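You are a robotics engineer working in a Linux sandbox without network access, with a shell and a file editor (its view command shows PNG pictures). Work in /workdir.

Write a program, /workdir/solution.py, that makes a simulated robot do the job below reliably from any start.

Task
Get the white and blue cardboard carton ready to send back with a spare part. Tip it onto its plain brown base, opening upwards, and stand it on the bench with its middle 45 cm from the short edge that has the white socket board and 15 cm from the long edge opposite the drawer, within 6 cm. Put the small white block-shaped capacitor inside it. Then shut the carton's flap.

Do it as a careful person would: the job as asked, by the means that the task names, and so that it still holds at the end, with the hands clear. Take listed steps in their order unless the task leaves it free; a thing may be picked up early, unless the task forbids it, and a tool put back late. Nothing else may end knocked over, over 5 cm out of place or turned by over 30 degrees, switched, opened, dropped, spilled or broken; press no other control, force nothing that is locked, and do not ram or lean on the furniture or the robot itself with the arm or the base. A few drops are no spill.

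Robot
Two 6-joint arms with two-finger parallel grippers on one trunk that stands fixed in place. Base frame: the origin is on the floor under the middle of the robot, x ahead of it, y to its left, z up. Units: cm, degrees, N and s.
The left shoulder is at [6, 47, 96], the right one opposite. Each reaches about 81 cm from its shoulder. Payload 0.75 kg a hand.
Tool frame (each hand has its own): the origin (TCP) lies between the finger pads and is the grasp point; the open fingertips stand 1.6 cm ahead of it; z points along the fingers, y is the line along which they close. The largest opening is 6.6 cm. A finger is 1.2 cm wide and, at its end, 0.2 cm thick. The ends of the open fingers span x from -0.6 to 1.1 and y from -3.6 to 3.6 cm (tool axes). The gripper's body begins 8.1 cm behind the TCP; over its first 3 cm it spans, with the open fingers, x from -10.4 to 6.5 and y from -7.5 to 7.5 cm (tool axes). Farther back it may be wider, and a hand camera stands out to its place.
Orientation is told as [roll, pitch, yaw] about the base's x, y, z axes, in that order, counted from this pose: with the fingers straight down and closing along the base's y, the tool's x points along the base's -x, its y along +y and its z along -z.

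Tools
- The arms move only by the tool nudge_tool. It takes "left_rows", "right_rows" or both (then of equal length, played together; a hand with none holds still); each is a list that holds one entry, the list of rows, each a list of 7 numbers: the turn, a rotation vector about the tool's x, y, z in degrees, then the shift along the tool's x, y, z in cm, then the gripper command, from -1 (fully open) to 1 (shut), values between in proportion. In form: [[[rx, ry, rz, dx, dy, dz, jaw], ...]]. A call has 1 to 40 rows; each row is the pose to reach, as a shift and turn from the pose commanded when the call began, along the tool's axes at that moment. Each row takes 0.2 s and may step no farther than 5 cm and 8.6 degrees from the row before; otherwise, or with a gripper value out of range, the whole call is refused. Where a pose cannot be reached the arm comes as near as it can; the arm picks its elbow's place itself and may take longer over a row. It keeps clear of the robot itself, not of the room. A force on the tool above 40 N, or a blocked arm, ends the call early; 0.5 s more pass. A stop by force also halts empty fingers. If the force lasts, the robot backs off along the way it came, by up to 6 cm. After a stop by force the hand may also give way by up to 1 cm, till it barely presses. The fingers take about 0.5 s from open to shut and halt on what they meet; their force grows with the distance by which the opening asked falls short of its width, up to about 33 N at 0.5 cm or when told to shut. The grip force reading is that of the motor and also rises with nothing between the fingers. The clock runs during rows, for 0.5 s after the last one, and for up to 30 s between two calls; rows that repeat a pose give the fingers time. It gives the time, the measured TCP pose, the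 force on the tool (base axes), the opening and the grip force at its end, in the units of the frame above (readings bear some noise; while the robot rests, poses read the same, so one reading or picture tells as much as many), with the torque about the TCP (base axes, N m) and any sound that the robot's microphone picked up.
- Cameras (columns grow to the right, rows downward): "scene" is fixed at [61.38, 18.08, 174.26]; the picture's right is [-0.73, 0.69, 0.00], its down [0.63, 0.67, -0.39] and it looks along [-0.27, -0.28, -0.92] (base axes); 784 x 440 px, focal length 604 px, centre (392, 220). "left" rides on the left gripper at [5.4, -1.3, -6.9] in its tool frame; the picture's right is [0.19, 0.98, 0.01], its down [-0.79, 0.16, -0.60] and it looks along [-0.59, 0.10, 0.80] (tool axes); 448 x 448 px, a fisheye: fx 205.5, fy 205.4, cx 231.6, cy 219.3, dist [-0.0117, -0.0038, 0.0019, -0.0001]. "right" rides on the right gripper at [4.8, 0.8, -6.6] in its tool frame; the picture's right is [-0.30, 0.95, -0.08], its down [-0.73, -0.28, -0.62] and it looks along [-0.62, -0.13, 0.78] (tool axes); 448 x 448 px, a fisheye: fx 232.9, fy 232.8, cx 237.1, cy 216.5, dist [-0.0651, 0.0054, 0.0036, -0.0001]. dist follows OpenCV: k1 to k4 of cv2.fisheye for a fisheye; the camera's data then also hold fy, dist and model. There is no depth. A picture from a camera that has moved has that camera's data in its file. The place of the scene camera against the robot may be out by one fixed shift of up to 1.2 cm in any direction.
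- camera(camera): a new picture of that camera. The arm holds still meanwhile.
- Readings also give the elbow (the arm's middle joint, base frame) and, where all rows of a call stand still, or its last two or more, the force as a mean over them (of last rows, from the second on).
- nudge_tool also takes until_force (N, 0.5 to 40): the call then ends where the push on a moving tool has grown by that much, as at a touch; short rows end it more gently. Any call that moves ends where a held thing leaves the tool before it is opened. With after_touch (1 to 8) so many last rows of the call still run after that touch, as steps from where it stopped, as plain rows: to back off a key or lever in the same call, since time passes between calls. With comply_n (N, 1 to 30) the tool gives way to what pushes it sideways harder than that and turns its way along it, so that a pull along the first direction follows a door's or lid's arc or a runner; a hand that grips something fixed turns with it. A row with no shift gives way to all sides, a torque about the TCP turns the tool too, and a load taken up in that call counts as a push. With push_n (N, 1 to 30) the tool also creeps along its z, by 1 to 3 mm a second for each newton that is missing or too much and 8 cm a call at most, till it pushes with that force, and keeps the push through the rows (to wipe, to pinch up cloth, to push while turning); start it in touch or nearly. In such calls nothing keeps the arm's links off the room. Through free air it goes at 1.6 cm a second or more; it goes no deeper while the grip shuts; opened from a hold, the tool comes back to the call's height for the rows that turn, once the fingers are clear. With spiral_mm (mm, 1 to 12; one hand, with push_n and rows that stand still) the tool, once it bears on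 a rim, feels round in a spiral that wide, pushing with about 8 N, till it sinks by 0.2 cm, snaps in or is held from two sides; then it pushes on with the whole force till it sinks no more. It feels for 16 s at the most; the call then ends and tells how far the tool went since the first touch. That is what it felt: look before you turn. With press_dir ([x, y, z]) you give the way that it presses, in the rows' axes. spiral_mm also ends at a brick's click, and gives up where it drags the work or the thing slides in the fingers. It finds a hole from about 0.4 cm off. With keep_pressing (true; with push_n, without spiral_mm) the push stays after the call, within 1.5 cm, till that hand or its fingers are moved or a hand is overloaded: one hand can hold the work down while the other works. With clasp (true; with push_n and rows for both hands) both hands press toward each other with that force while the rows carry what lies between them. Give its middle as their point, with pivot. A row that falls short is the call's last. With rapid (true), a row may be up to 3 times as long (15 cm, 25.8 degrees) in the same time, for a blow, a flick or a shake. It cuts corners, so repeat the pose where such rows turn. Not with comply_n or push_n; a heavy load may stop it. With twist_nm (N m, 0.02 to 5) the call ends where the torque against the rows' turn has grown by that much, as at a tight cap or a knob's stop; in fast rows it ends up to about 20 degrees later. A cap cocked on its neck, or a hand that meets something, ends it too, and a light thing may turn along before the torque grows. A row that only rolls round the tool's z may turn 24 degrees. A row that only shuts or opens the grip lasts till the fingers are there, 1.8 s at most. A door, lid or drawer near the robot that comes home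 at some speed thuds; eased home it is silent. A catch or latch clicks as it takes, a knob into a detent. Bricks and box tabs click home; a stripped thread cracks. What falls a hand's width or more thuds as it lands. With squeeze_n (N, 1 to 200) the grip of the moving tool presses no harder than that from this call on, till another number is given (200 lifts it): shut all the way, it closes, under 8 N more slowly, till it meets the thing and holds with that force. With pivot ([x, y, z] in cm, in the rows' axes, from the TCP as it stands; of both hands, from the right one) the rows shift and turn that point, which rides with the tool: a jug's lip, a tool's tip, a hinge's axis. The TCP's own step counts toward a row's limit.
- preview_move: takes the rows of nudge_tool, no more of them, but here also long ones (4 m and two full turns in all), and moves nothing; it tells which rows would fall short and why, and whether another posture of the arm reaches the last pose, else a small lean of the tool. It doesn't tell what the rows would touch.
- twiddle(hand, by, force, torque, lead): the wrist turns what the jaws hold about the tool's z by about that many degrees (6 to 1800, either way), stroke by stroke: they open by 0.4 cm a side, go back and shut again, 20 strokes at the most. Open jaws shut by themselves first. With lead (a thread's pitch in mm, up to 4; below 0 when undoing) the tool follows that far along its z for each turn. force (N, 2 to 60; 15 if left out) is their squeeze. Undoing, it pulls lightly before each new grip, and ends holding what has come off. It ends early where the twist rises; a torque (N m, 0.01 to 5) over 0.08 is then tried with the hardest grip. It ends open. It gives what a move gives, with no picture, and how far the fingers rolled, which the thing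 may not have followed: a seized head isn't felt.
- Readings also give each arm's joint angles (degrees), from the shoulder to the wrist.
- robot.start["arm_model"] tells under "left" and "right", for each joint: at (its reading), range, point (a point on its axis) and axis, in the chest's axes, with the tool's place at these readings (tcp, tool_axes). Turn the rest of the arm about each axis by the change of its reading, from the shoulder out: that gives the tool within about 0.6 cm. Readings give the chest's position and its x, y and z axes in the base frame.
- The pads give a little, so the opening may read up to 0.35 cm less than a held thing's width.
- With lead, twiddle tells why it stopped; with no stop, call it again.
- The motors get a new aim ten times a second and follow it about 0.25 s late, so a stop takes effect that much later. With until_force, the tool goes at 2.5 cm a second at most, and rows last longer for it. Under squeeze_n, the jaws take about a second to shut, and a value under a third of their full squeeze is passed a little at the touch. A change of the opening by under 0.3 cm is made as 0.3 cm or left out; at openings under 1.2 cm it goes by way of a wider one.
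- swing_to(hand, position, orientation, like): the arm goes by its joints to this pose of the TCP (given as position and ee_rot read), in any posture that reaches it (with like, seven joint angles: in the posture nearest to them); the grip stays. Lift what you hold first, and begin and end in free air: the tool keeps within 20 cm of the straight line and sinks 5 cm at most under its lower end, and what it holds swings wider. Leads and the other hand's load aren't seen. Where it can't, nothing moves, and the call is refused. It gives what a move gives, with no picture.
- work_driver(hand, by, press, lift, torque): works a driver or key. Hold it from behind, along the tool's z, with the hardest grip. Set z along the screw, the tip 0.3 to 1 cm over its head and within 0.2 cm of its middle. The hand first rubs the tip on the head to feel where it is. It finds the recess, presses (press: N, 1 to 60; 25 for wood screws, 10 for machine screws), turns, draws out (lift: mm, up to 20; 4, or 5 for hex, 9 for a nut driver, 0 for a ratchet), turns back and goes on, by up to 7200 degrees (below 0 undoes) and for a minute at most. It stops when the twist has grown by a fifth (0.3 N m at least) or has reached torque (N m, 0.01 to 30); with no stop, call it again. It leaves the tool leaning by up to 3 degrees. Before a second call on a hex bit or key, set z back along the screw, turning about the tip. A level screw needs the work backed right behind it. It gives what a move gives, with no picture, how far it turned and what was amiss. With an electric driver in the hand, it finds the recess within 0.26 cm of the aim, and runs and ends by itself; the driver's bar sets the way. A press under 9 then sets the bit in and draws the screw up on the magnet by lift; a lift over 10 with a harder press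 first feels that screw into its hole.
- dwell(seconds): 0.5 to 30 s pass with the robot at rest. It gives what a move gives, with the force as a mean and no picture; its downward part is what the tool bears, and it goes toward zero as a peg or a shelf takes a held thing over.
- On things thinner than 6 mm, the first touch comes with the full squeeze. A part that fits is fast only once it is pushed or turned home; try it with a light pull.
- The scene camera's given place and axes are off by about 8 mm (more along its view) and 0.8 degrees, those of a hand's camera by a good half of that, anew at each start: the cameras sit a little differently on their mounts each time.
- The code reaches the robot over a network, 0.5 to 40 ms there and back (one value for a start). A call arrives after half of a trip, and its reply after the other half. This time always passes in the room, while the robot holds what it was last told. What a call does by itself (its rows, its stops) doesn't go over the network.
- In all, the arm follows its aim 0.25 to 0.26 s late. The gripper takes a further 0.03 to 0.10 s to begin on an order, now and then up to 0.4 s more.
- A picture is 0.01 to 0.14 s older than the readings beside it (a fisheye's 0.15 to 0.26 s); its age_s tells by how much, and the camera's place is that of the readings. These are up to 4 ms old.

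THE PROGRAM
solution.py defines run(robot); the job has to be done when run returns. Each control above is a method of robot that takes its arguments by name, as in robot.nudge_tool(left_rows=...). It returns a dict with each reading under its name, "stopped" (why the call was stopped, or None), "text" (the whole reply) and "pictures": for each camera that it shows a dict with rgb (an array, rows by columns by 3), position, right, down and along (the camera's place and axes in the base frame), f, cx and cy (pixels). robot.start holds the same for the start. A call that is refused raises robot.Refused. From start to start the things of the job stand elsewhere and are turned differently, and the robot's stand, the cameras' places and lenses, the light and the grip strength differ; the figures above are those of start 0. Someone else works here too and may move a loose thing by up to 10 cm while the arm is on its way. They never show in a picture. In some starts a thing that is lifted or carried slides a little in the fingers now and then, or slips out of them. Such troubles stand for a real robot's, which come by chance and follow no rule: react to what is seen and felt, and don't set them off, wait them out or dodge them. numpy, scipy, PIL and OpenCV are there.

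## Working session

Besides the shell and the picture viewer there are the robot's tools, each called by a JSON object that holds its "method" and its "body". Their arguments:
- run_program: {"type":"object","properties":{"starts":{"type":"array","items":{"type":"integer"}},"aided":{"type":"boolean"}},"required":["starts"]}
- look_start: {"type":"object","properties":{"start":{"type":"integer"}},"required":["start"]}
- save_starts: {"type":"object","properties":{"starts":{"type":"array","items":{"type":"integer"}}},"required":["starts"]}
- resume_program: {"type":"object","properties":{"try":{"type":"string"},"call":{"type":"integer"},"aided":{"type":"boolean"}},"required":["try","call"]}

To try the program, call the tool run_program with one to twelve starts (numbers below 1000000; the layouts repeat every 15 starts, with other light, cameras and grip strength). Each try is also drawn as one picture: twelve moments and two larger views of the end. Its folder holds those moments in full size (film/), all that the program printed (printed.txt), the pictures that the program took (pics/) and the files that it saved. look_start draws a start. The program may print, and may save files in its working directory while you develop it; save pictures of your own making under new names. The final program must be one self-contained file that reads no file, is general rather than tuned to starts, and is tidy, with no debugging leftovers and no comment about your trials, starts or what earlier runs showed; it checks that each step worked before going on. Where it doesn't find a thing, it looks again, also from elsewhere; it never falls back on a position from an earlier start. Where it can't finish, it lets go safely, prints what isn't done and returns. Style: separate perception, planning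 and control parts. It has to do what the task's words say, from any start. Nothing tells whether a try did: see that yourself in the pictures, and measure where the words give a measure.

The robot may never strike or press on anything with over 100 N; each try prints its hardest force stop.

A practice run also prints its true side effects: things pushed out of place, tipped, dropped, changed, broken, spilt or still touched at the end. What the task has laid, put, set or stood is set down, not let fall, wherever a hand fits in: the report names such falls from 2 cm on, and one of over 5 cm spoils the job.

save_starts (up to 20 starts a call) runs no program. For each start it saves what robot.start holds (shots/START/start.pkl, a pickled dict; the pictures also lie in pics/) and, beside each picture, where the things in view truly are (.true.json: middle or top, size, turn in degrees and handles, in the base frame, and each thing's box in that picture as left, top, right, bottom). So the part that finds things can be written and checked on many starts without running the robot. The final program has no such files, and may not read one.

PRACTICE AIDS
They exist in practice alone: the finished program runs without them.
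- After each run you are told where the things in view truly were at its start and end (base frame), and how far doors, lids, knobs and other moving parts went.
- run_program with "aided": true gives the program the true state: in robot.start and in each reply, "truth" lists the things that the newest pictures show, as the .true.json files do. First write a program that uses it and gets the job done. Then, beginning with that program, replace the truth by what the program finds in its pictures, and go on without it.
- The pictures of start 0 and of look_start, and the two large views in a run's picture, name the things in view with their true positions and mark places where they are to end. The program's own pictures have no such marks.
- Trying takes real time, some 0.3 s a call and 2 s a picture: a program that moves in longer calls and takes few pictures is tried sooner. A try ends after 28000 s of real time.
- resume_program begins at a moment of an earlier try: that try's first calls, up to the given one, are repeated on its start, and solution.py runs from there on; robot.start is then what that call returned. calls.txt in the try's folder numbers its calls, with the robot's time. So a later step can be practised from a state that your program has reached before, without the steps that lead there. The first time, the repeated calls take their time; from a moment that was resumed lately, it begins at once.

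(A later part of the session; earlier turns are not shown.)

```bash
cd /workdir; mkdir -p v; cat > mont.py <<'E'
import sys,cv2,numpy as np
def mont(files,out,cols,w=None,labels=None):
    ims=[cv2.imread(f) if isinstance(f,str) else f for f in files]
    if w: ims=[cv2.resize(i,(w,int(i.shape[0]*w/i.shape[1])),interpolation=cv2.INTER_AREA if w<i.shape[1] else cv2.INTER_CUBIC) for i in ims]
    H=max(i.shape[0] for i in ims);W=max(i.shape[1] for i in ims)
    rows=(len(ims)+cols-1)//cols
    o=np.zeros((rows*H,cols*W,3),np.uint8)
    for k,i in enumerate(ims):
        i=i.copy()
        if labels: cv2.putText(i,str(labels[k]),(5,20),0,0.6,(0,255,255),2)
        o[k//cols*H:k//cols*H+i.shape[0],k%cols*W:k%cols*W+i.shape[1]]=i
    cv2.imwrite(out,o)
if __name__=='__main__':
    mont(sys.argv[4:],sys.argv[1],int(sys.argv[2]),int(sys.argv[3]) or None,[f.split('/')[-1][:-4] for f in sys.argv[4:]])
E
python3 -c "
from mont import *
for j in range(3):
    r=list(range(j*6,j*6+6))
    mont([f'shots/{s}/pics/000_scene.png' for s in r],f'v/sc{j}.png',2,784,r)
"
```

```text
(no output)
```

View /workdir/v/sc0.png

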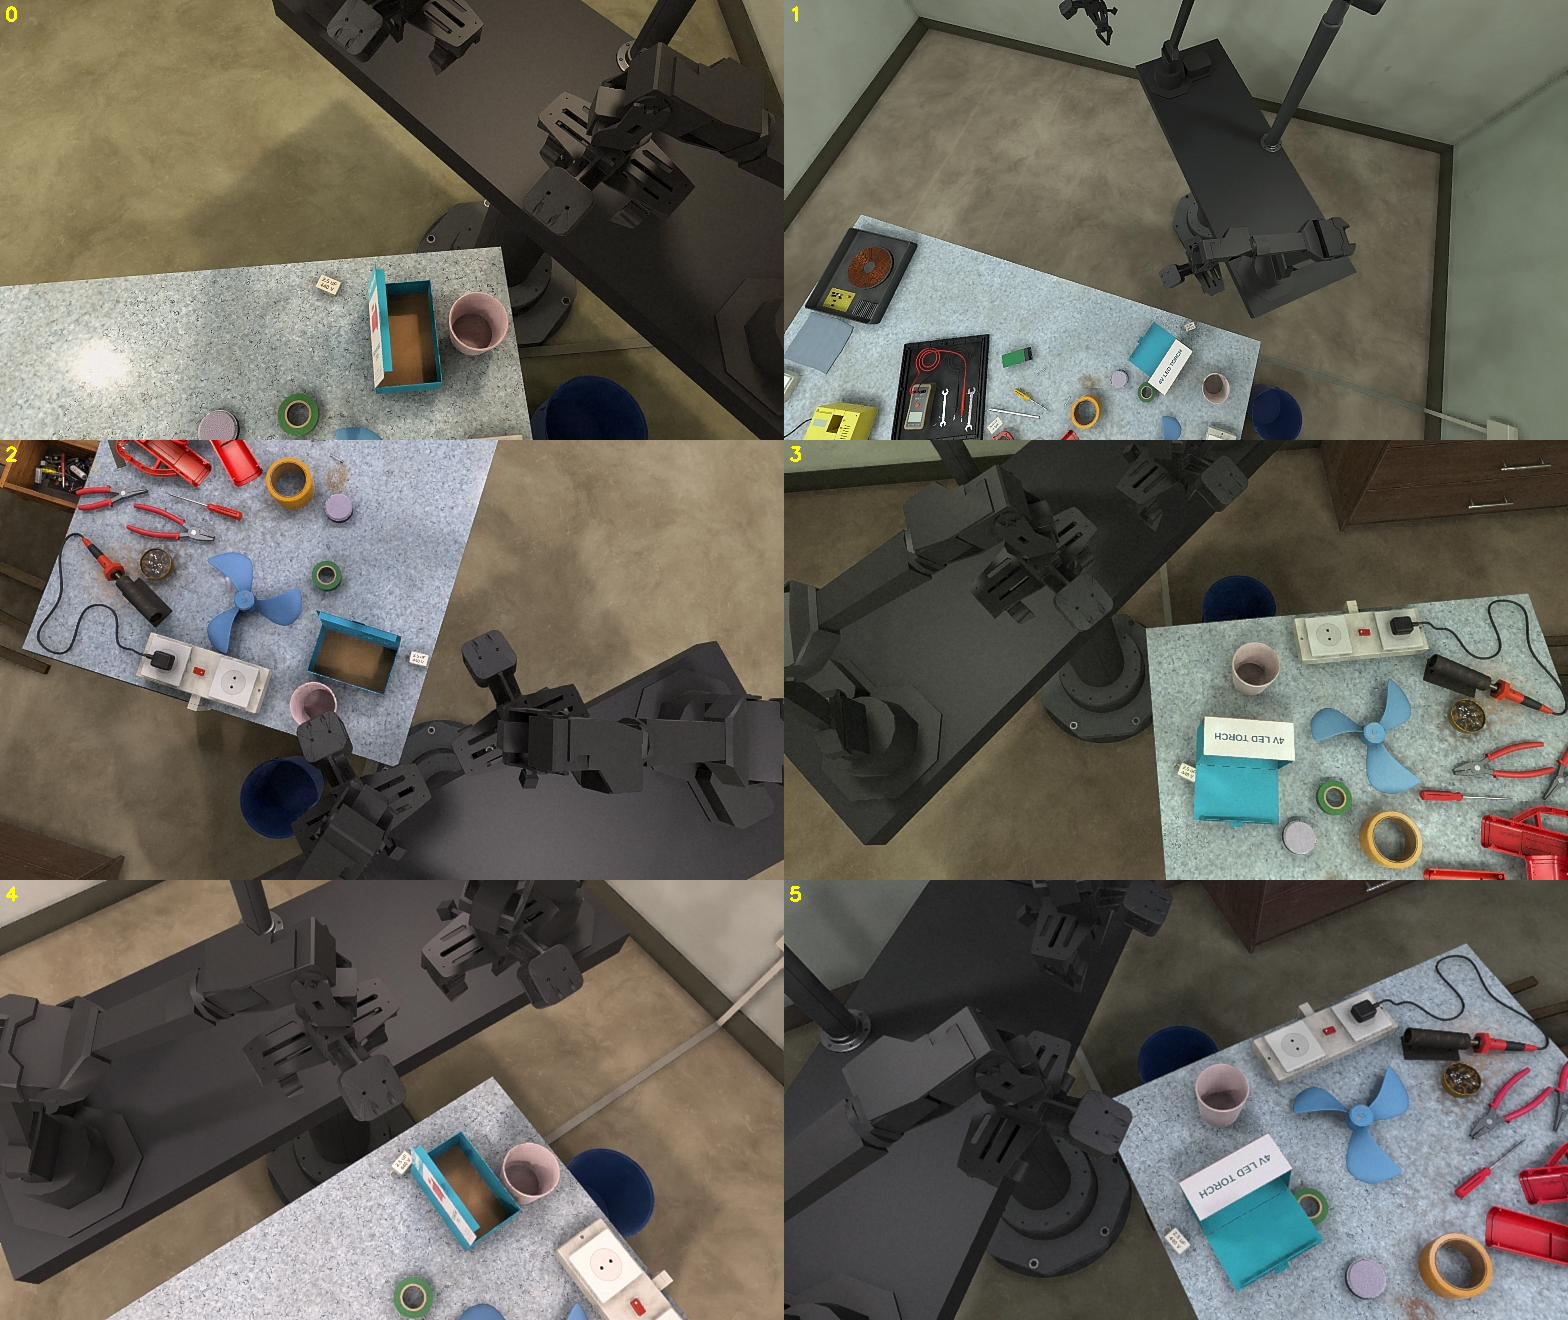

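View /workdir/v/sc1.png

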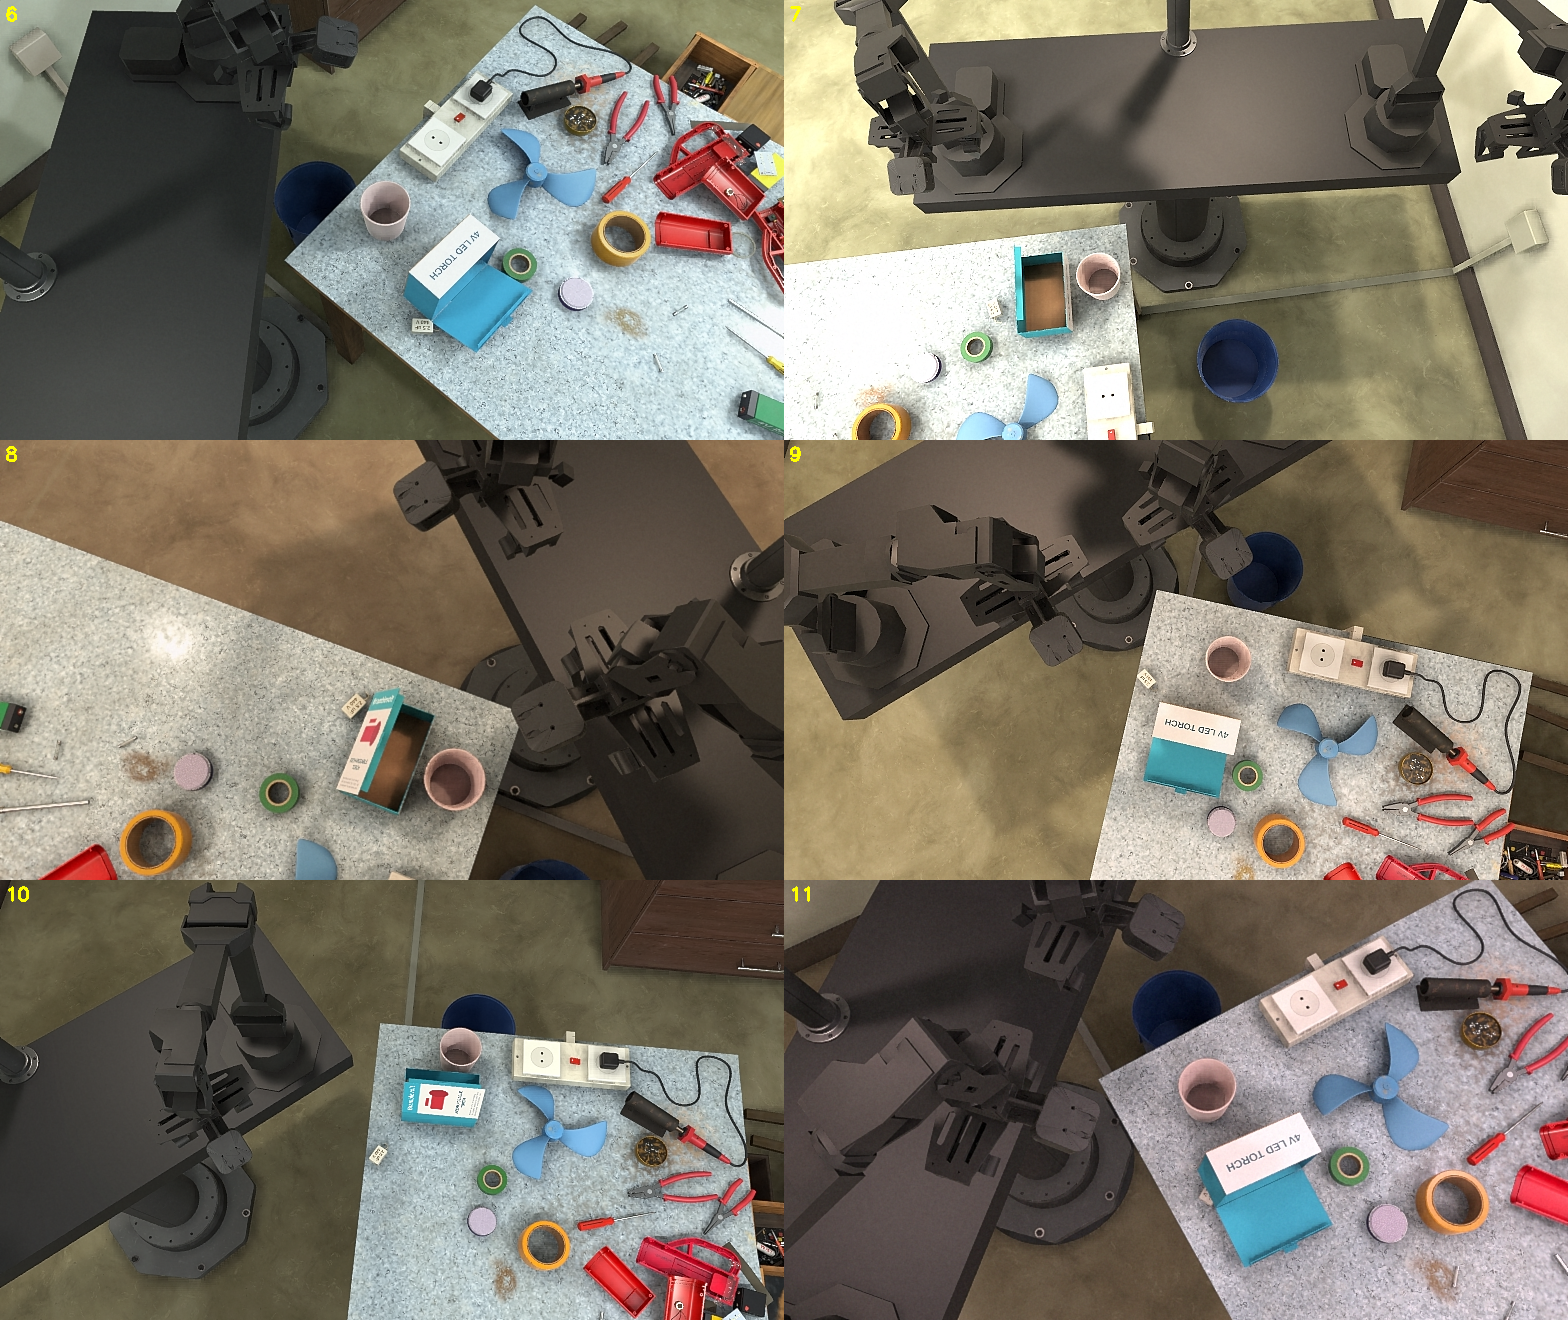

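View /workdir/v/sc2.png

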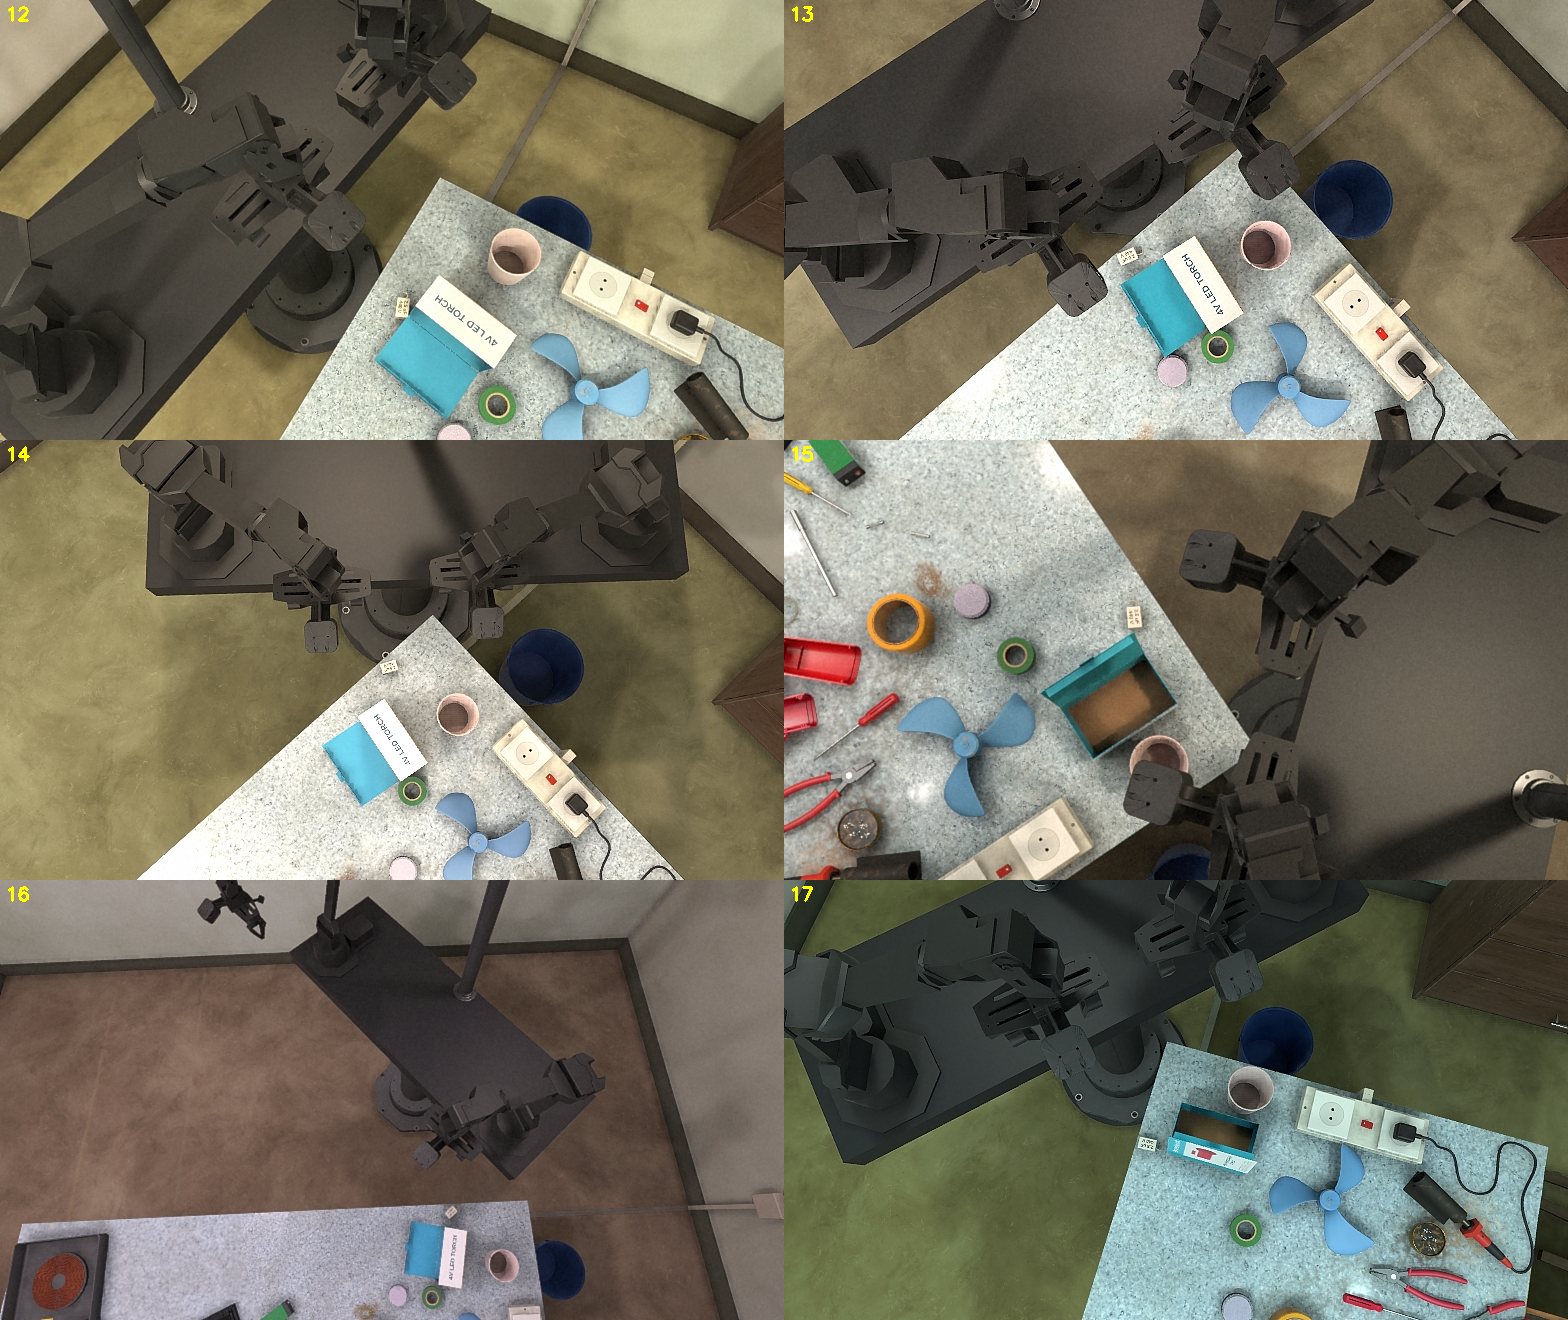

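{"method": "save_starts", "body": {"starts": [20,21,22,23,24,25,26,27,28,29,30,31,32,33,34,35,36,37,38,39]}}

```text
shots/20: start.pkl, pics/000_scene.true.json, pics/000_right.true.json, pics/000_left.true.json
shots/21: start.pkl, pics/000_scene.true.json, pics/000_right.true.json, pics/000_left.true.json
shots/22: start.pkl, pics/000_scene.true.json, pics/000_right.true.json, pics/000_left.true.json
shots/23: start.pkl, pics/000_scene.true.json, pics/000_right.true.json, pics/000_left.true.json
shots/24: start.pkl, pics/000_scene.true.json, pics/000_right.true.json, pics/000_left.true.json
shots/25: start.pkl, pics/000_scene.true.json, pics/000_right.true.json, pics/000_left.true.json
shots/26: start.pkl, pics/000_scene.true.json, pics/000_right.true.json, pics/000_left.true.json
shots/27: start.pkl, pics/000_scene.true.json, pics/000_right.true.json, pics/000_left.true.json
shots/28: start.pkl, pics/000_scene.true.json, pics/000_right.true.json, pics/000_left.true.json
shots/29: start.pkl, pics/000_scene.true.json, pics/000_right.true.json, pics/000_left.true.json
shots/30: start.pkl, pics/000_scene.true.json, pics/000_right.true.json, pics/000_left.true.json
shots/31: start.pkl, pics/000_scene.true.json, pics/000_right.true.json, pics/000_left.true.json
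shots/32: start.pkl, pics/000_scene.true.json, pics/000_right.true.json, pics/000_left.true.json
shots/33: start.pkl, pics/000_scene.true.json, pics/000_right.true.json, pics/000_left.true.json
shots/34: start.pkl, pics/000_scene.true.json, pics/000_right.true.json, pics/000_left.true.json
shots/35: start.pkl, pics/000_scene.true.json, pics/000_right.true.json, pics/000_left.true.json
shots/36: start.pkl, pics/000_scene.true.json, pics/000_right.true.json, pics/000_left.true.json
shots/37: start.pkl, pics/000_scene.true.json, pics/000_right.true.json, pics/000_left.true.json
shots/38: start.pkl, pics/000_scene.true.json, pics/000_right.true.json, pics/000_left.true.json
shots/39: start.pkl, pics/000_scene.true.json, pics/000_right.true.json, pics/000_left.true.json
```

{"method": "save_starts", "body": {"starts": [40,41,42,43,44,45,46,47,48,49,50,51,52,53,54,55,56,57,58,59]}}

```text
shots/40: start.pkl, pics/000_scene.true.json, pics/000_right.true.json, pics/000_left.true.json
shots/41: start.pkl, pics/000_scene.true.json, pics/000_right.true.json, pics/000_left.true.json
shots/42: start.pkl, pics/000_scene.true.json, pics/000_right.true.json, pics/000_left.true.json
shots/43: start.pkl, pics/000_scene.true.json, pics/000_right.true.json, pics/000_left.true.json
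shots/44: start.pkl, pics/000_scene.true.json, pics/000_right.true.json, pics/000_left.true.json
shots/45: start.pkl, pics/000_scene.true.json, pics/000_right.true.json, pics/000_left.true.json
shots/46: start.pkl, pics/000_scene.true.json, pics/000_right.true.json, pics/000_left.true.json
shots/47: start.pkl, pics/000_scene.true.json, pics/000_right.true.json, pics/000_left.true.json
shots/48: start.pkl, pics/000_scene.true.json, pics/000_right.true.json, pics/000_left.true.json
shots/49: start.pkl, pics/000_scene.true.json, pics/000_right.true.json, pics/000_left.true.json
shots/50: start.pkl, pics/000_scene.true.json, pics/000_right.true.json, pics/000_left.true.json
shots/51: start.pkl, pics/000_scene.true.json, pics/000_right.true.json, pics/000_left.true.json
shots/52: start.pkl, pics/000_scene.true.json, pics/000_right.true.json, pics/000_left.true.json
shots/53: start.pkl, pics/000_scene.true.json, pics/000_right.true.json, pics/000_left.true.json
shots/54: start.pkl, pics/000_scene.true.json, pics/000_right.true.json, pics/000_left.true.json
shots/55: start.pkl, pics/000_scene.true.json, pics/000_right.true.json, pics/000_left.true.json
shots/56: start.pkl, pics/000_scene.true.json, pics/000_right.true.json, pics/000_left.true.json
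shots/57: start.pkl, pics/000_scene.true.json, pics/000_right.true.json, pics/000_left.true.json
shots/58: start.pkl, pics/000_scene.true.json, pics/000_right.true.json, pics/000_left.true.json
shots/59: start.pkl, pics/000_scene.true.json, pics/000_right.true.json, pics/000_left.true.json
```

```bash
cd /workdir; cat > dev.py <<'E'
import pickle,json,glob,sys
import numpy as np,cv2
def load(s):
    st=pickle.load(open(f'/workdir/shots/{s}/start.pkl','rb'))
    th={}
    for c in ('scene','left','right'):
        for t in json.load(open(f'/workdir/shots/{s}/pics/000_{c}.true.json'))['things']:
            th.setdefault(t['name']+('_top' if 'top' in t else ''),t)
    return st,th
def things(l):
    return {t['name']+('_top' if 'top' in t else ''):t for t in l}
def true_carton(th):
    c=np.array(th['torch carton']['centre']); f=th['carton flap']
    ax=np.array(f['axis']); ax/=np.linalg.norm(ax)
    p=np.array(f['pivot'])-c; p-=ax*(p@ax); p/=np.linalg.norm(p)
    # local x: hinge->front, z up, y = z cross x ; axis=-y
    y=-ax; q=np.cross(y,p)
    pl=np.array([-5.0,0,3.5]);pl/=np.linalg.norm(pl); ql=np.cross([0,1,0],pl)
    R=np.c_[p,y,q]@np.c_[pl,[0,1,0],ql].T
    return c,R,f['now']
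def true_bench(th):
    b=th.get('bench back strip_top')
    if b is None: return None
    a=np.radians(b['yaw']+180); u=np.array([np.cos(a),np.sin(a),0]); v=np.array([-u[1],u[0],0])
    return np.array(b['top'])-68*u-12.3*v,np.c_[u,v,[0,0,1]]
def proj(p,X):
    d=(X-p['position'])@np.c_[p['right'],p['down'],p['along']]
    if p.get('model')=='fisheye':
        r=np.hypot(d[...,0],d[...,1]); t=np.arctan2(r,d[...,2]); k=p['dist']
        td=t*(1+k[0]*t**2+k[1]*t**4+k[2]*t**6+k[3]*t**8)
        return np.stack([p['cx']+p['f']*td*d[...,0]/r,p['cy']+p['fy']*td*d[...,1]/r],-1)
    return np.stack([p['cx']+p['f']*d[...,0]/d[...,2],p['cy']+p['f']*d[...,1]/d[...,2]],-1)
E
cat > t1.py <<'E'
from dev import *
from mont import mont
np.set_printoptions(precision=1,suppress=True,linewidth=200)
ims={}
for s in sorted(range(60),key=lambda s:(s%15,s)):
    st,th=load(s); b=true_bench(th)
    if b is None: print(s,'no bench',[k for k in th if 'bench' in k]);continue
    o,B=b;c,R,fl=true_carton(th); Rb=B.T@R
    cap=th.get('fan capacitor')
    print(s,'corner',o,'carton',(c-o)@B,'hinge yaw %.0f pitch %.0f'%(np.degrees(np.arctan2(Rb[0,1],-Rb[1,1])),np.degrees(np.arcsin(Rb[2,1]))),'tilt',th['torch carton']['tilt'],'flap',fl,'cap',cap and ((cap['centre']-o)@B,cap['tilt']))
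    U,V=np.meshgrid(np.arange(-5,75,.2),np.arange(45,-5,-.2))
    X=o+U[...,None]*B[:,0]+V[...,None]*B[:,1]
    p=st['pictures']['scene'];m=proj(p,X).astype(np.float32)
    im=cv2.remap(p['rgb'][...,::-1].copy(),m[...,0],m[...,1],cv2.INTER_LINEAR)
    cv2.circle(im,(250,150),30,(0,255,0),1);cv2.circle(im,(25,225),3,(0,0,255),1)
    ims[s]=im
k=[s for s in range(20,37) if s in ims][:16]
mont([ims[s] for s in k],'v/a.png',4,None,k)
E
python3 t1.py
```

```text
0 corner [21.1  5.6 75.8] carton [19.5 15.2  3.5] hinge yaw -1 pitch 0 tilt 0 flap 81.7 cap (array([31.8,  4.6,  0.9]), 0)
15 corner [21.1  5.6 75.4] carton [19.5 15.2  3.4] hinge yaw -1 pitch 0 tilt 0 flap 100.2 cap (array([31.8,  4.6,  0.9]), 0)
30 corner [21.1  5.6 75.5] carton [19.5 15.2  3.5] hinge yaw -1 pitch 0 tilt 0 flap 89.6 cap (array([31.8,  4.6,  0.9]), 0)
45 corner [21.1  5.7 75.2] carton [19.5 15.1  3.4] hinge yaw -1 pitch 0 tilt 0 flap 81.7 cap (array([31.8,  4.6,  0.9]), 0)
1 corner [17.4 70.1 76.2] carton [30.1 16.1  5.1] hinge yaw -17 pitch 0 tilt 90 flap 87.8 cap (array([26.7,  1.6,  0.9]), 0)
16 corner [17.4 70.1 76.5] carton [29.1 14.9  5. ] hinge yaw -12 pitch 0 tilt 90 flap 83.5 cap (array([26.7,  1.6,  0.9]), 0)
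31 corner [27.4 29.1 76.6] carton [30.1 16.1  5. ] hinge yaw -18 pitch 0 tilt 90 flap 87.8 cap (array([26.7,  1.7,  0.9]), 0)
46 corner [ 21.1 -11.7  76.2] carton [30.1 16.1  5. ] hinge yaw -18 pitch 0 tilt 90 flap 87.8 cap (array([26.6,  1.8,  0.8]), 0)
2 corner [23.2  7.8 75.4] carton [19.5 14.7  3.4] hinge yaw 0 pitch 0 tilt 0 flap 95.2 cap (array([23.9,  3. ,  0.8]), 0)
17 corner [23.2  7.8 75.9] carton [19.5 14.7  3.5] hinge yaw 0 pitch 0 tilt 0 flap 81.7 cap (array([23.8,  3. ,  0.9]), 0)
32 corner [23.2  7.8 76.5] carton [19.5 14.7  3.5] hinge yaw 0 pitch 0 tilt 0 flap 93.1 cap (array([23.9,  3. ,  0.9]), 0)
47 corner [23.2  7.8 76.4] carton [19.5 14.7  3.5] hinge yaw 0 pitch 0 tilt 0 flap 65.2 cap (array([23.8,  3. ,  0.9]), 0)
3 corner [23.9  3.9 75.3] carton [28.5 16.   6. ] hinge yaw -8 pitch 6 tilt 88 flap 92.7 cap (array([31.7,  4.8,  0.9]), 0)
18 corner [23.9  3.9 75.9] carton [27.5 16.3  5.5] hinge yaw -17 pitch 0 tilt 80 flap 85.5 cap (array([31.8,  4.7,  0.9]), 0)
33 corner [23.9  3.9 75.9] carton [27.  15.6  5.5] hinge yaw -13 pitch 0 tilt 79 flap 86.4 cap (array([31.8,  4.7,  0.9]), 0)
48 corner [23.9  3.9 75.3] carton [27.6 15.8  5.6] hinge yaw -16 pitch 0 tilt 79 flap 86.9 cap (array([31.9,  4.7,  0.9]), 0)
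4 corner [26.5 23.8 75.2] carton [19.3 14.5  3.5] hinge yaw 0 pitch 0 tilt 0 flap 94.1 cap (array([25.4,  4.8,  0.9]), 0)
19 corner [26.5 23.8 75.1] carton [19.4 14.5  3.4] hinge yaw 0 pitch 0 tilt 0 flap 68.6 cap (array([25.4,  4.8,  0.9]), 0)
34 corner [21.4 28.7 76.7] carton [19.4 14.5  3.4] hinge yaw 0 pitch 0 tilt 0 flap 96.9 cap (array([25.4,  4.7,  0.9]), 0)
49 corner [21.4 28.7 76.8] carton [19.4 14.5  3.5] hinge yaw 0 pitch 0 tilt 0 flap 97.4 cap (array([25.4,  4.7,  0.9]), 0)
5 corner [24.4  4.4 75.2] carton [26.8 13.8  5.9] hinge yaw 2 pitch -5 tilt 86 flap 88.0 cap (array([29.1,  1.6,  0.9]), 0)
20 corner [24.4  4.4 75.8] carton [24.8 14.7  5.3] hinge yaw 7 pitch 0 tilt 85 flap 76.3 cap (array([29.1,  1.6,  0.9]), 0)
35 corner [24.4  4.4 76.1] carton [25.7 14.9  5.7] hinge yaw -1 pitch 0 tilt 77 flap 87.4 cap (array([29.1,  1.6,  0.9]), 0)
50 corner [30.9 25.7 76.9] carton [26.1 14.5  5.7] hinge yaw -1 pitch 0 tilt 76 flap 89.6 cap (array([29.1,  1.7,  0.9]), 0)
6 no bench []
21 corner [27.  17.1 76.8] carton [25.9 16.3  5.8] hinge yaw 0 pitch 3 tilt 82 flap 83.5 cap (array([29.4,  6.6,  0.9]), 0)
36 corner [ 55.2 -32.8  76.5] carton [26.3 16.5  5.9] hinge yaw -1 pitch 5 tilt 87 flap 73.9 cap (array([29.3,  6.7,  0.9]), 0)
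51 corner [20.   7.7 75.4] carton [26.5 16.5  5.9] hinge yaw -4 pitch 6 tilt 90 flap 80.0 cap (array([29.5,  6.6,  0.9]), 0)
7 corner [ 22.6 -13.7  76.4] carton [19.6 15.   3.4] hinge yaw 0 pitch 0 tilt 0 flap 75.7 cap (array([30.6, 16.6,  0.9]), 0)
22 corner [24.9 26.5 75.6] carton [19.5 15.   3.4] hinge yaw 0 pitch 0 tilt 0 flap 75.2 cap (array([30.6, 16.6,  0.8]), 0)
37 corner [ 22.6 -13.8  75.8] carton [19.5 14.9  3.4] hinge yaw 0 pitch 0 tilt 0 flap 92.0 cap (array([30.6, 16.6,  0.9]), 0)
52 corner [ 22.6 -13.7  75.3] carton [19.6 15.   3.4] hinge yaw 0 pitch 0 tilt 0 flap 81.7 cap (array([30.6, 16.6,  0.9]), 0)
8 corner [22.2  5.2 76. ] carton [19.4 14.6  3.4] hinge yaw 0 pitch 0 tilt 0 flap 65.4 cap (array([27.4,  8.2,  0.9]), 0)
23 corner [22.2  5.3 75.5] carton [19.5 14.6  3.4] hinge yaw 0 pitch 0 tilt 0 flap 97.5 cap (array([27.5,  8.1,  0.9]), 0)
38 corner [ 19.4 -12.   75.6] carton [19.5 14.6  3.4] hinge yaw 0 pitch 0 tilt 0 flap 68.6 cap (array([27.4,  8.2,  0.9]), 0)
53 corner [ 19.4 -12.   75.6] carton [19.4 14.6  3.5] hinge yaw 0 pitch 0 tilt 0 flap 94.7 cap (array([27.4,  8.2,  0.9]), 0)
9 corner [25.   7.  75.3] carton [28.  14.1  5. ] hinge yaw -0 pitch 0 tilt 90 flap 74.8 cap (array([20.9,  2.7,  0.9]), 0)
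24 corner [25.   7.  76.9] carton [29.4 14.4  5. ] hinge yaw -3 pitch 0 tilt 90 flap 81.0 cap (array([20.9,  2.7,  0.9]), 0)
39 corner [25.  7. 77.] carton [29.4 14.4  5. ] hinge yaw -3 pitch 0 tilt 90 flap 81.0 cap (array([20.9,  2.7,  0.9]), 0)
54 corner [25.   7.  75.2] carton [29.9 14.8  5. ] hinge yaw -10 pitch 0 tilt 90 flap 81.4 cap (array([20.9,  2.7,  0.9]), 0)
10 corner [11.2 72.3 76.2] carton [19.5 14.8  3.4] hinge yaw 0 pitch 0 tilt 0 flap 72.5 cap (array([32.2,  3. ,  0.9]), 0)
25 corner [55.2 22.8 75.3] carton [19.5 14.8  3.4] hinge yaw 0 pitch 0 tilt 0 flap 72.1 cap (array([32.3,  2.9,  0.9]), 0)
40 corner [55.2 22.8 75.1] carton [19.5 14.8  3.4] hinge yaw 0 pitch 0 tilt 0 flap 87.7 cap (array([32.3,  2.9,  0.9]), 0)
55 corner [55.2 22.8 75.1] carton [19.5 14.8  3.4] hinge yaw 0 pitch 0 tilt 0 flap 74.4 cap (array([32.3,  2.9,  0.9]), 0)
11 corner [23.2  6.5 75.3] carton [27.4 15.2  6. ] hinge yaw -5 pitch 7 tilt 90 flap 88.9 cap (array([27. ,  7.7,  0.8]), 0)
26 corner [23.2  6.5 76.8] carton [26.9 15.5  6. ] hinge yaw -6 pitch 7 tilt 90 flap 89.8 cap (array([27. ,  7.7,  0.9]), 0)
41 corner [23.2  6.5 75.7] carton [28.6 14.9  6.2] hinge yaw 3 pitch 5 tilt 99 flap 80.1 cap (array([27. ,  7.7,  0.9]), 0)
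56 corner [23.2  6.5 75.3] carton [27.9 15.5  6. ] hinge yaw -12 pitch 7 tilt 90 flap 85.5 cap (array([27. ,  7.7,  0.9]), 0)
12 corner [31.1 23.2 75.3] carton [27.9 17.1  5.9] hinge yaw -8 pitch 6 tilt 90 flap 88.1 cap (array([28.6,  6.3,  0.9]), 0)
27 corner [ 20.1 -13.3  75.1] carton [28.2 17.1  5.9] hinge yaw -12 pitch 6 tilt 90 flap 85.8 cap (array([28.6,  6.3,  0.9]), 0)
42 corner [31.1 23.2 76.7] carton [27.1 16.5  5.9] hinge yaw -7 pitch 6 tilt 90 flap 82.2 cap (array([28.6,  6.2,  0.9]), 0)
57 corner [31.1 23.2 75.5] carton [27.  15.5  6. ] hinge yaw -8 pitch 7 tilt 90 flap 90.3 cap (array([28.6,  6.4,  0.9]), 0)
13 corner [26.4 23.2 76.5] carton [27.3 15.1  5.1] hinge yaw -9 pitch 0 tilt 90 flap 74.6 cap (array([33.7,  2.1,  0.9]), 0)
28 corner [ 20.  -12.7  75.6] carton [27.1 15.2  5. ] hinge yaw -9 pitch 0 tilt 90 flap 73.4 cap (array([33.7,  2.1,  0.9]), 0)
43 corner [ 20.  -12.7  75.8] carton [26.3 14.6  5. ] hinge yaw -3 pitch 0 tilt 90 flap 81.3 cap (array([33.7,  2.1,  0.9]), 0)
58 corner [ 20.  -12.7  76.1] carton [27.8 15.1  5.1] hinge yaw -10 pitch 0 tilt 90 flap 75.8 cap (array([33.7,  2.1,  0.9]), 0)
14 corner [23.7  4.6 75.6] carton [27.7 14.8  5. ] hinge yaw -8 pitch 0 tilt 90 flap 89.6 cap (array([16.2,  2.2,  0.9]), 0)
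29 corner [23.7  4.6 75. ] carton [28.4 15.   5.1] hinge yaw -8 pitch 0 tilt 90 flap 90.0 cap (array([16.2,  2.2,  0.9]), 0)
44 corner [24.3 11.7 76. ] carton [28.5 14.5  5.1] hinge yaw -10 pitch 0 tilt 90 flap 90.1 cap (array([16.2,  2.2,  0.9]), 0)
59 corner [24.3 11.7 76.2] carton [28.  14.6  5. ] hinge yaw -12 pitch 0 tilt 90 flap 90.4 cap (array([16.2,  2.2,  0.9]), 0)
```

View /workdir/v/a.png

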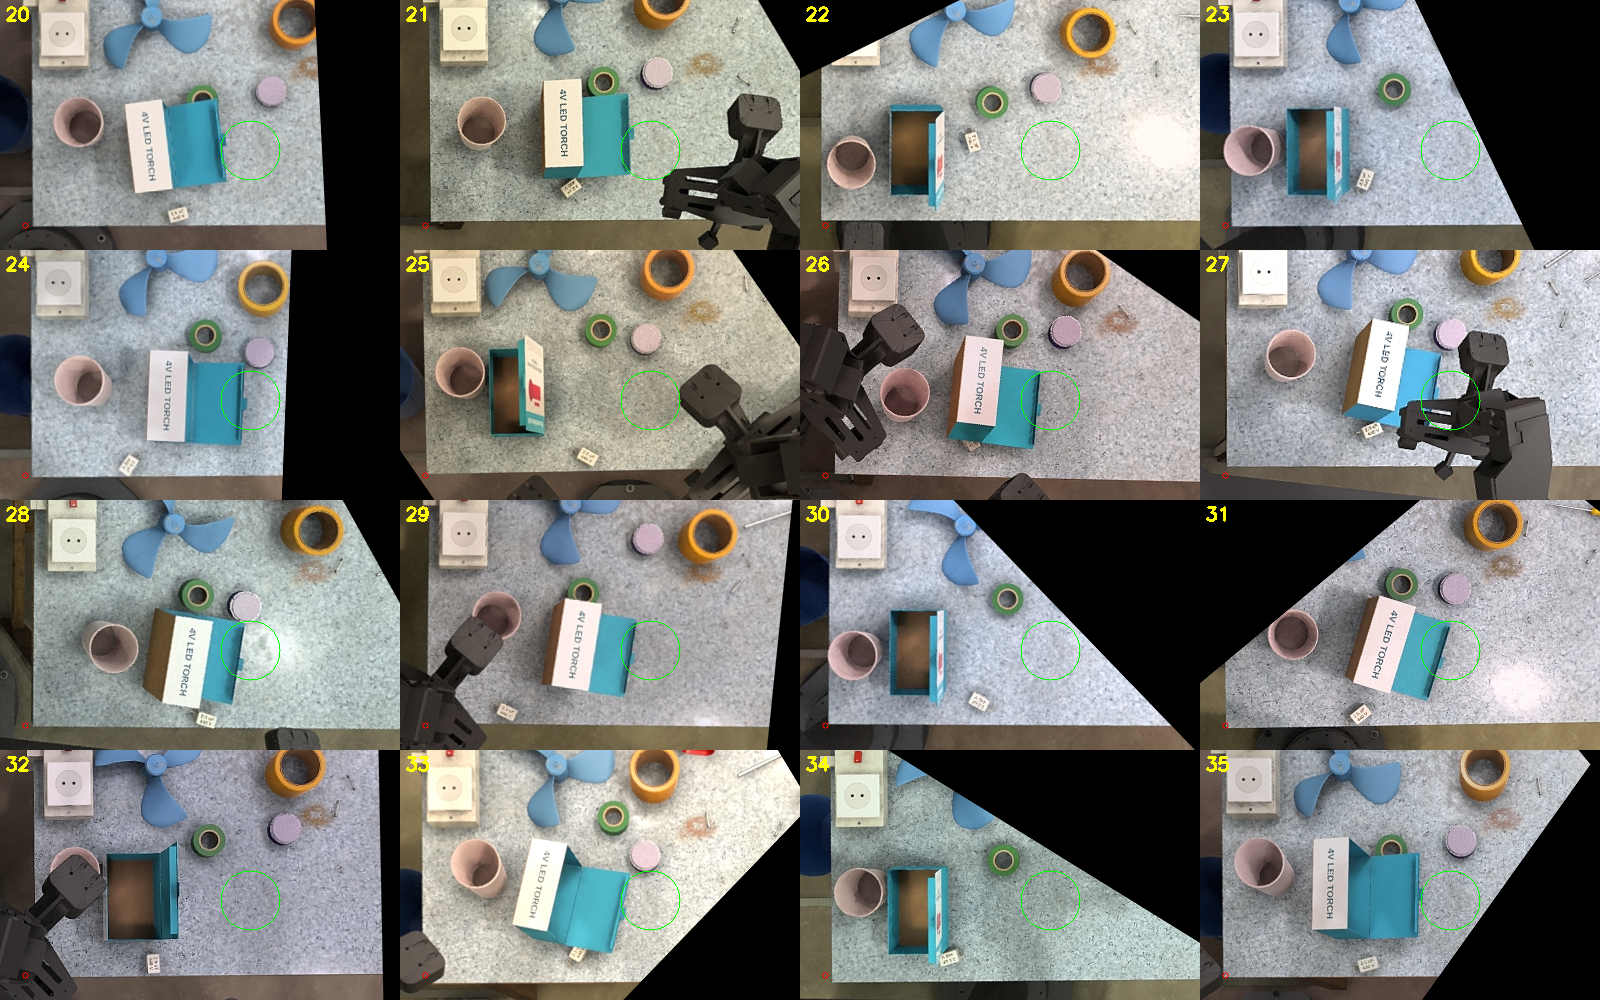

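```bash
cd /workdir; cat > t2.py <<'E'
from dev import *
import os
np.set_printoptions(precision=0,suppress=True,linewidth=200)
seen={}
for s in sorted(map(int,os.listdir('shots'))):
    st,th=load(s); b=true_bench(th)
    if b is None: continue
    o,B=b
    key=tuple(np.round(o[:2]/3).astype(int))
    seen.setdefault(key,[o,B,[]])[2].append(s)
for o,B,ss in sorted(seen.values(),key=lambda a:np.arctan2(a[1][1,0],a[1][0,0])):
    L=(np.array([6,47,96])-o)@B;R=(np.array([6,-47,96])-o)@B
    d=lambda S,p:np.linalg.norm(S[:2]-p)
    print('uyaw %4.0f'%np.degrees(np.arctan2(B[1,0],B[0,0])),o[:2],'L',L[:2],'R',R[:2],'dL %.0f %.0f dR %.0f %.0f'%(d(L,[22,15]),d(L,[45,15]),d(R,[22,15]),d(R,[45,15])),ss)
E
python3 t2.py
python3 - <<'E'
import cv2,json,numpy as np
from mont import mont
ims=[]
for s in (3,5,6,11,15,8,12,32,35):
    im=cv2.imread(f'shots/{s}/pics/000_scene.png')
    bs=np.array([t['box'] for t in json.load(open(f'shots/{s}/pics/000_scene.true.json'))['things'] if 'carton' in t['name'] and 'box' in t])
    c=((bs[:,:2].min(0)+bs[:,2:].max(0))/2)
    ims.append(cv2.resize(cv2.getRectSubPix(im,(170,170),tuple(c)),None,fx=3,fy=3,interpolation=cv2.INTER_CUBIC))
mont(ims,'v/a.png',3)
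E
```

```text
uyaw -130 [55. 23.] L [ 13. -53.] R [85.  7.] dL 69 75 dR 64 41 [25, 40, 55]
uyaw -129 [ 55. -33.] L [-31. -88.] R [ 42. -29.] dL 116 128 dR 49 44 [36]
uyaw  -91 [31. 26.] L [-21. -25.] R [ 73. -24.] dL 59 77 dR 64 48 [50]
uyaw  -90 [ 19. -12.] L [-59. -13.] R [ 35. -13.] dL 86 108 dR 31 30 [38, 53]
uyaw  -89 [27. 24.] L [-24. -20.] R [ 70. -22.] dL 58 77 dR 61 45 [4, 13, 19]
uyaw  -89 [21. 29.] L [-19. -15.] R [ 75. -17.] dL 51 70 dR 62 44 [34, 49]
uyaw  -86 [ 23. -14.] L [-62. -12.] R [ 32. -19.] dL 88 110 dR 35 36 [7, 37, 52]
uyaw  -86 [25. 26.] L [-22. -17.] R [ 72. -24.] dL 54 74 dR 63 47 [22]
uyaw  -85 [27. 29.] L [-20. -20.] R [ 74. -28.] dL 54 73 dR 67 52 [31]
uyaw  -84 [31. 23.] L [-26. -22.] R [ 67. -32.] dL 61 80 dR 65 52 [12, 42, 57]
uyaw  -84 [27. 17.] L [-32. -18.] R [ 62. -28.] dL 63 84 dR 58 46 [21]
uyaw  -84 [ 20. -13.] L [-61.  -8.] R [ 32. -18.] dL 86 109 dR 34 35 [27, 28, 43, 46, 58]
uyaw  -50 [24. 12.] L [-39.   9.] R [ 33. -52.] dL 61 84 dR 68 68 [44, 59]
uyaw  -45 [23.  8.] L [-40.  16.] R [ 27. -51.] dL 62 85 dR 66 68 [2, 17, 32, 47]
uyaw  -44 [24.  4.] L [-43.  19.] R [ 22. -49.] dL 65 88 dR 64 68 [3, 5, 18, 20, 33, 35, 48]
uyaw  -44 [25.  7.] L [-41.  16.] R [ 24. -52.] dL 63 86 dR 67 70 [9, 11, 14, 24, 26, 29, 39, 41, 54, 56]
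uyaw  -40 [17. 70.] L [  6. -25.] R [ 67. -97.] dL 43 56 dR 121 114 [1, 16]
uyaw  -40 [11. 72.] L [ 12. -23.] R [ 73. -95.] dL 39 50 dR 121 113 [10]
uyaw  -39 [21.  6.] L [-38.  23.] R [ 21. -50.] dL 60 83 dR 65 70 [0, 8, 15, 23, 30, 45]
uyaw  -39 [20.  8.] L [-36.  22.] R [ 24. -51.] dL 58 81 dR 66 70 [51]
```

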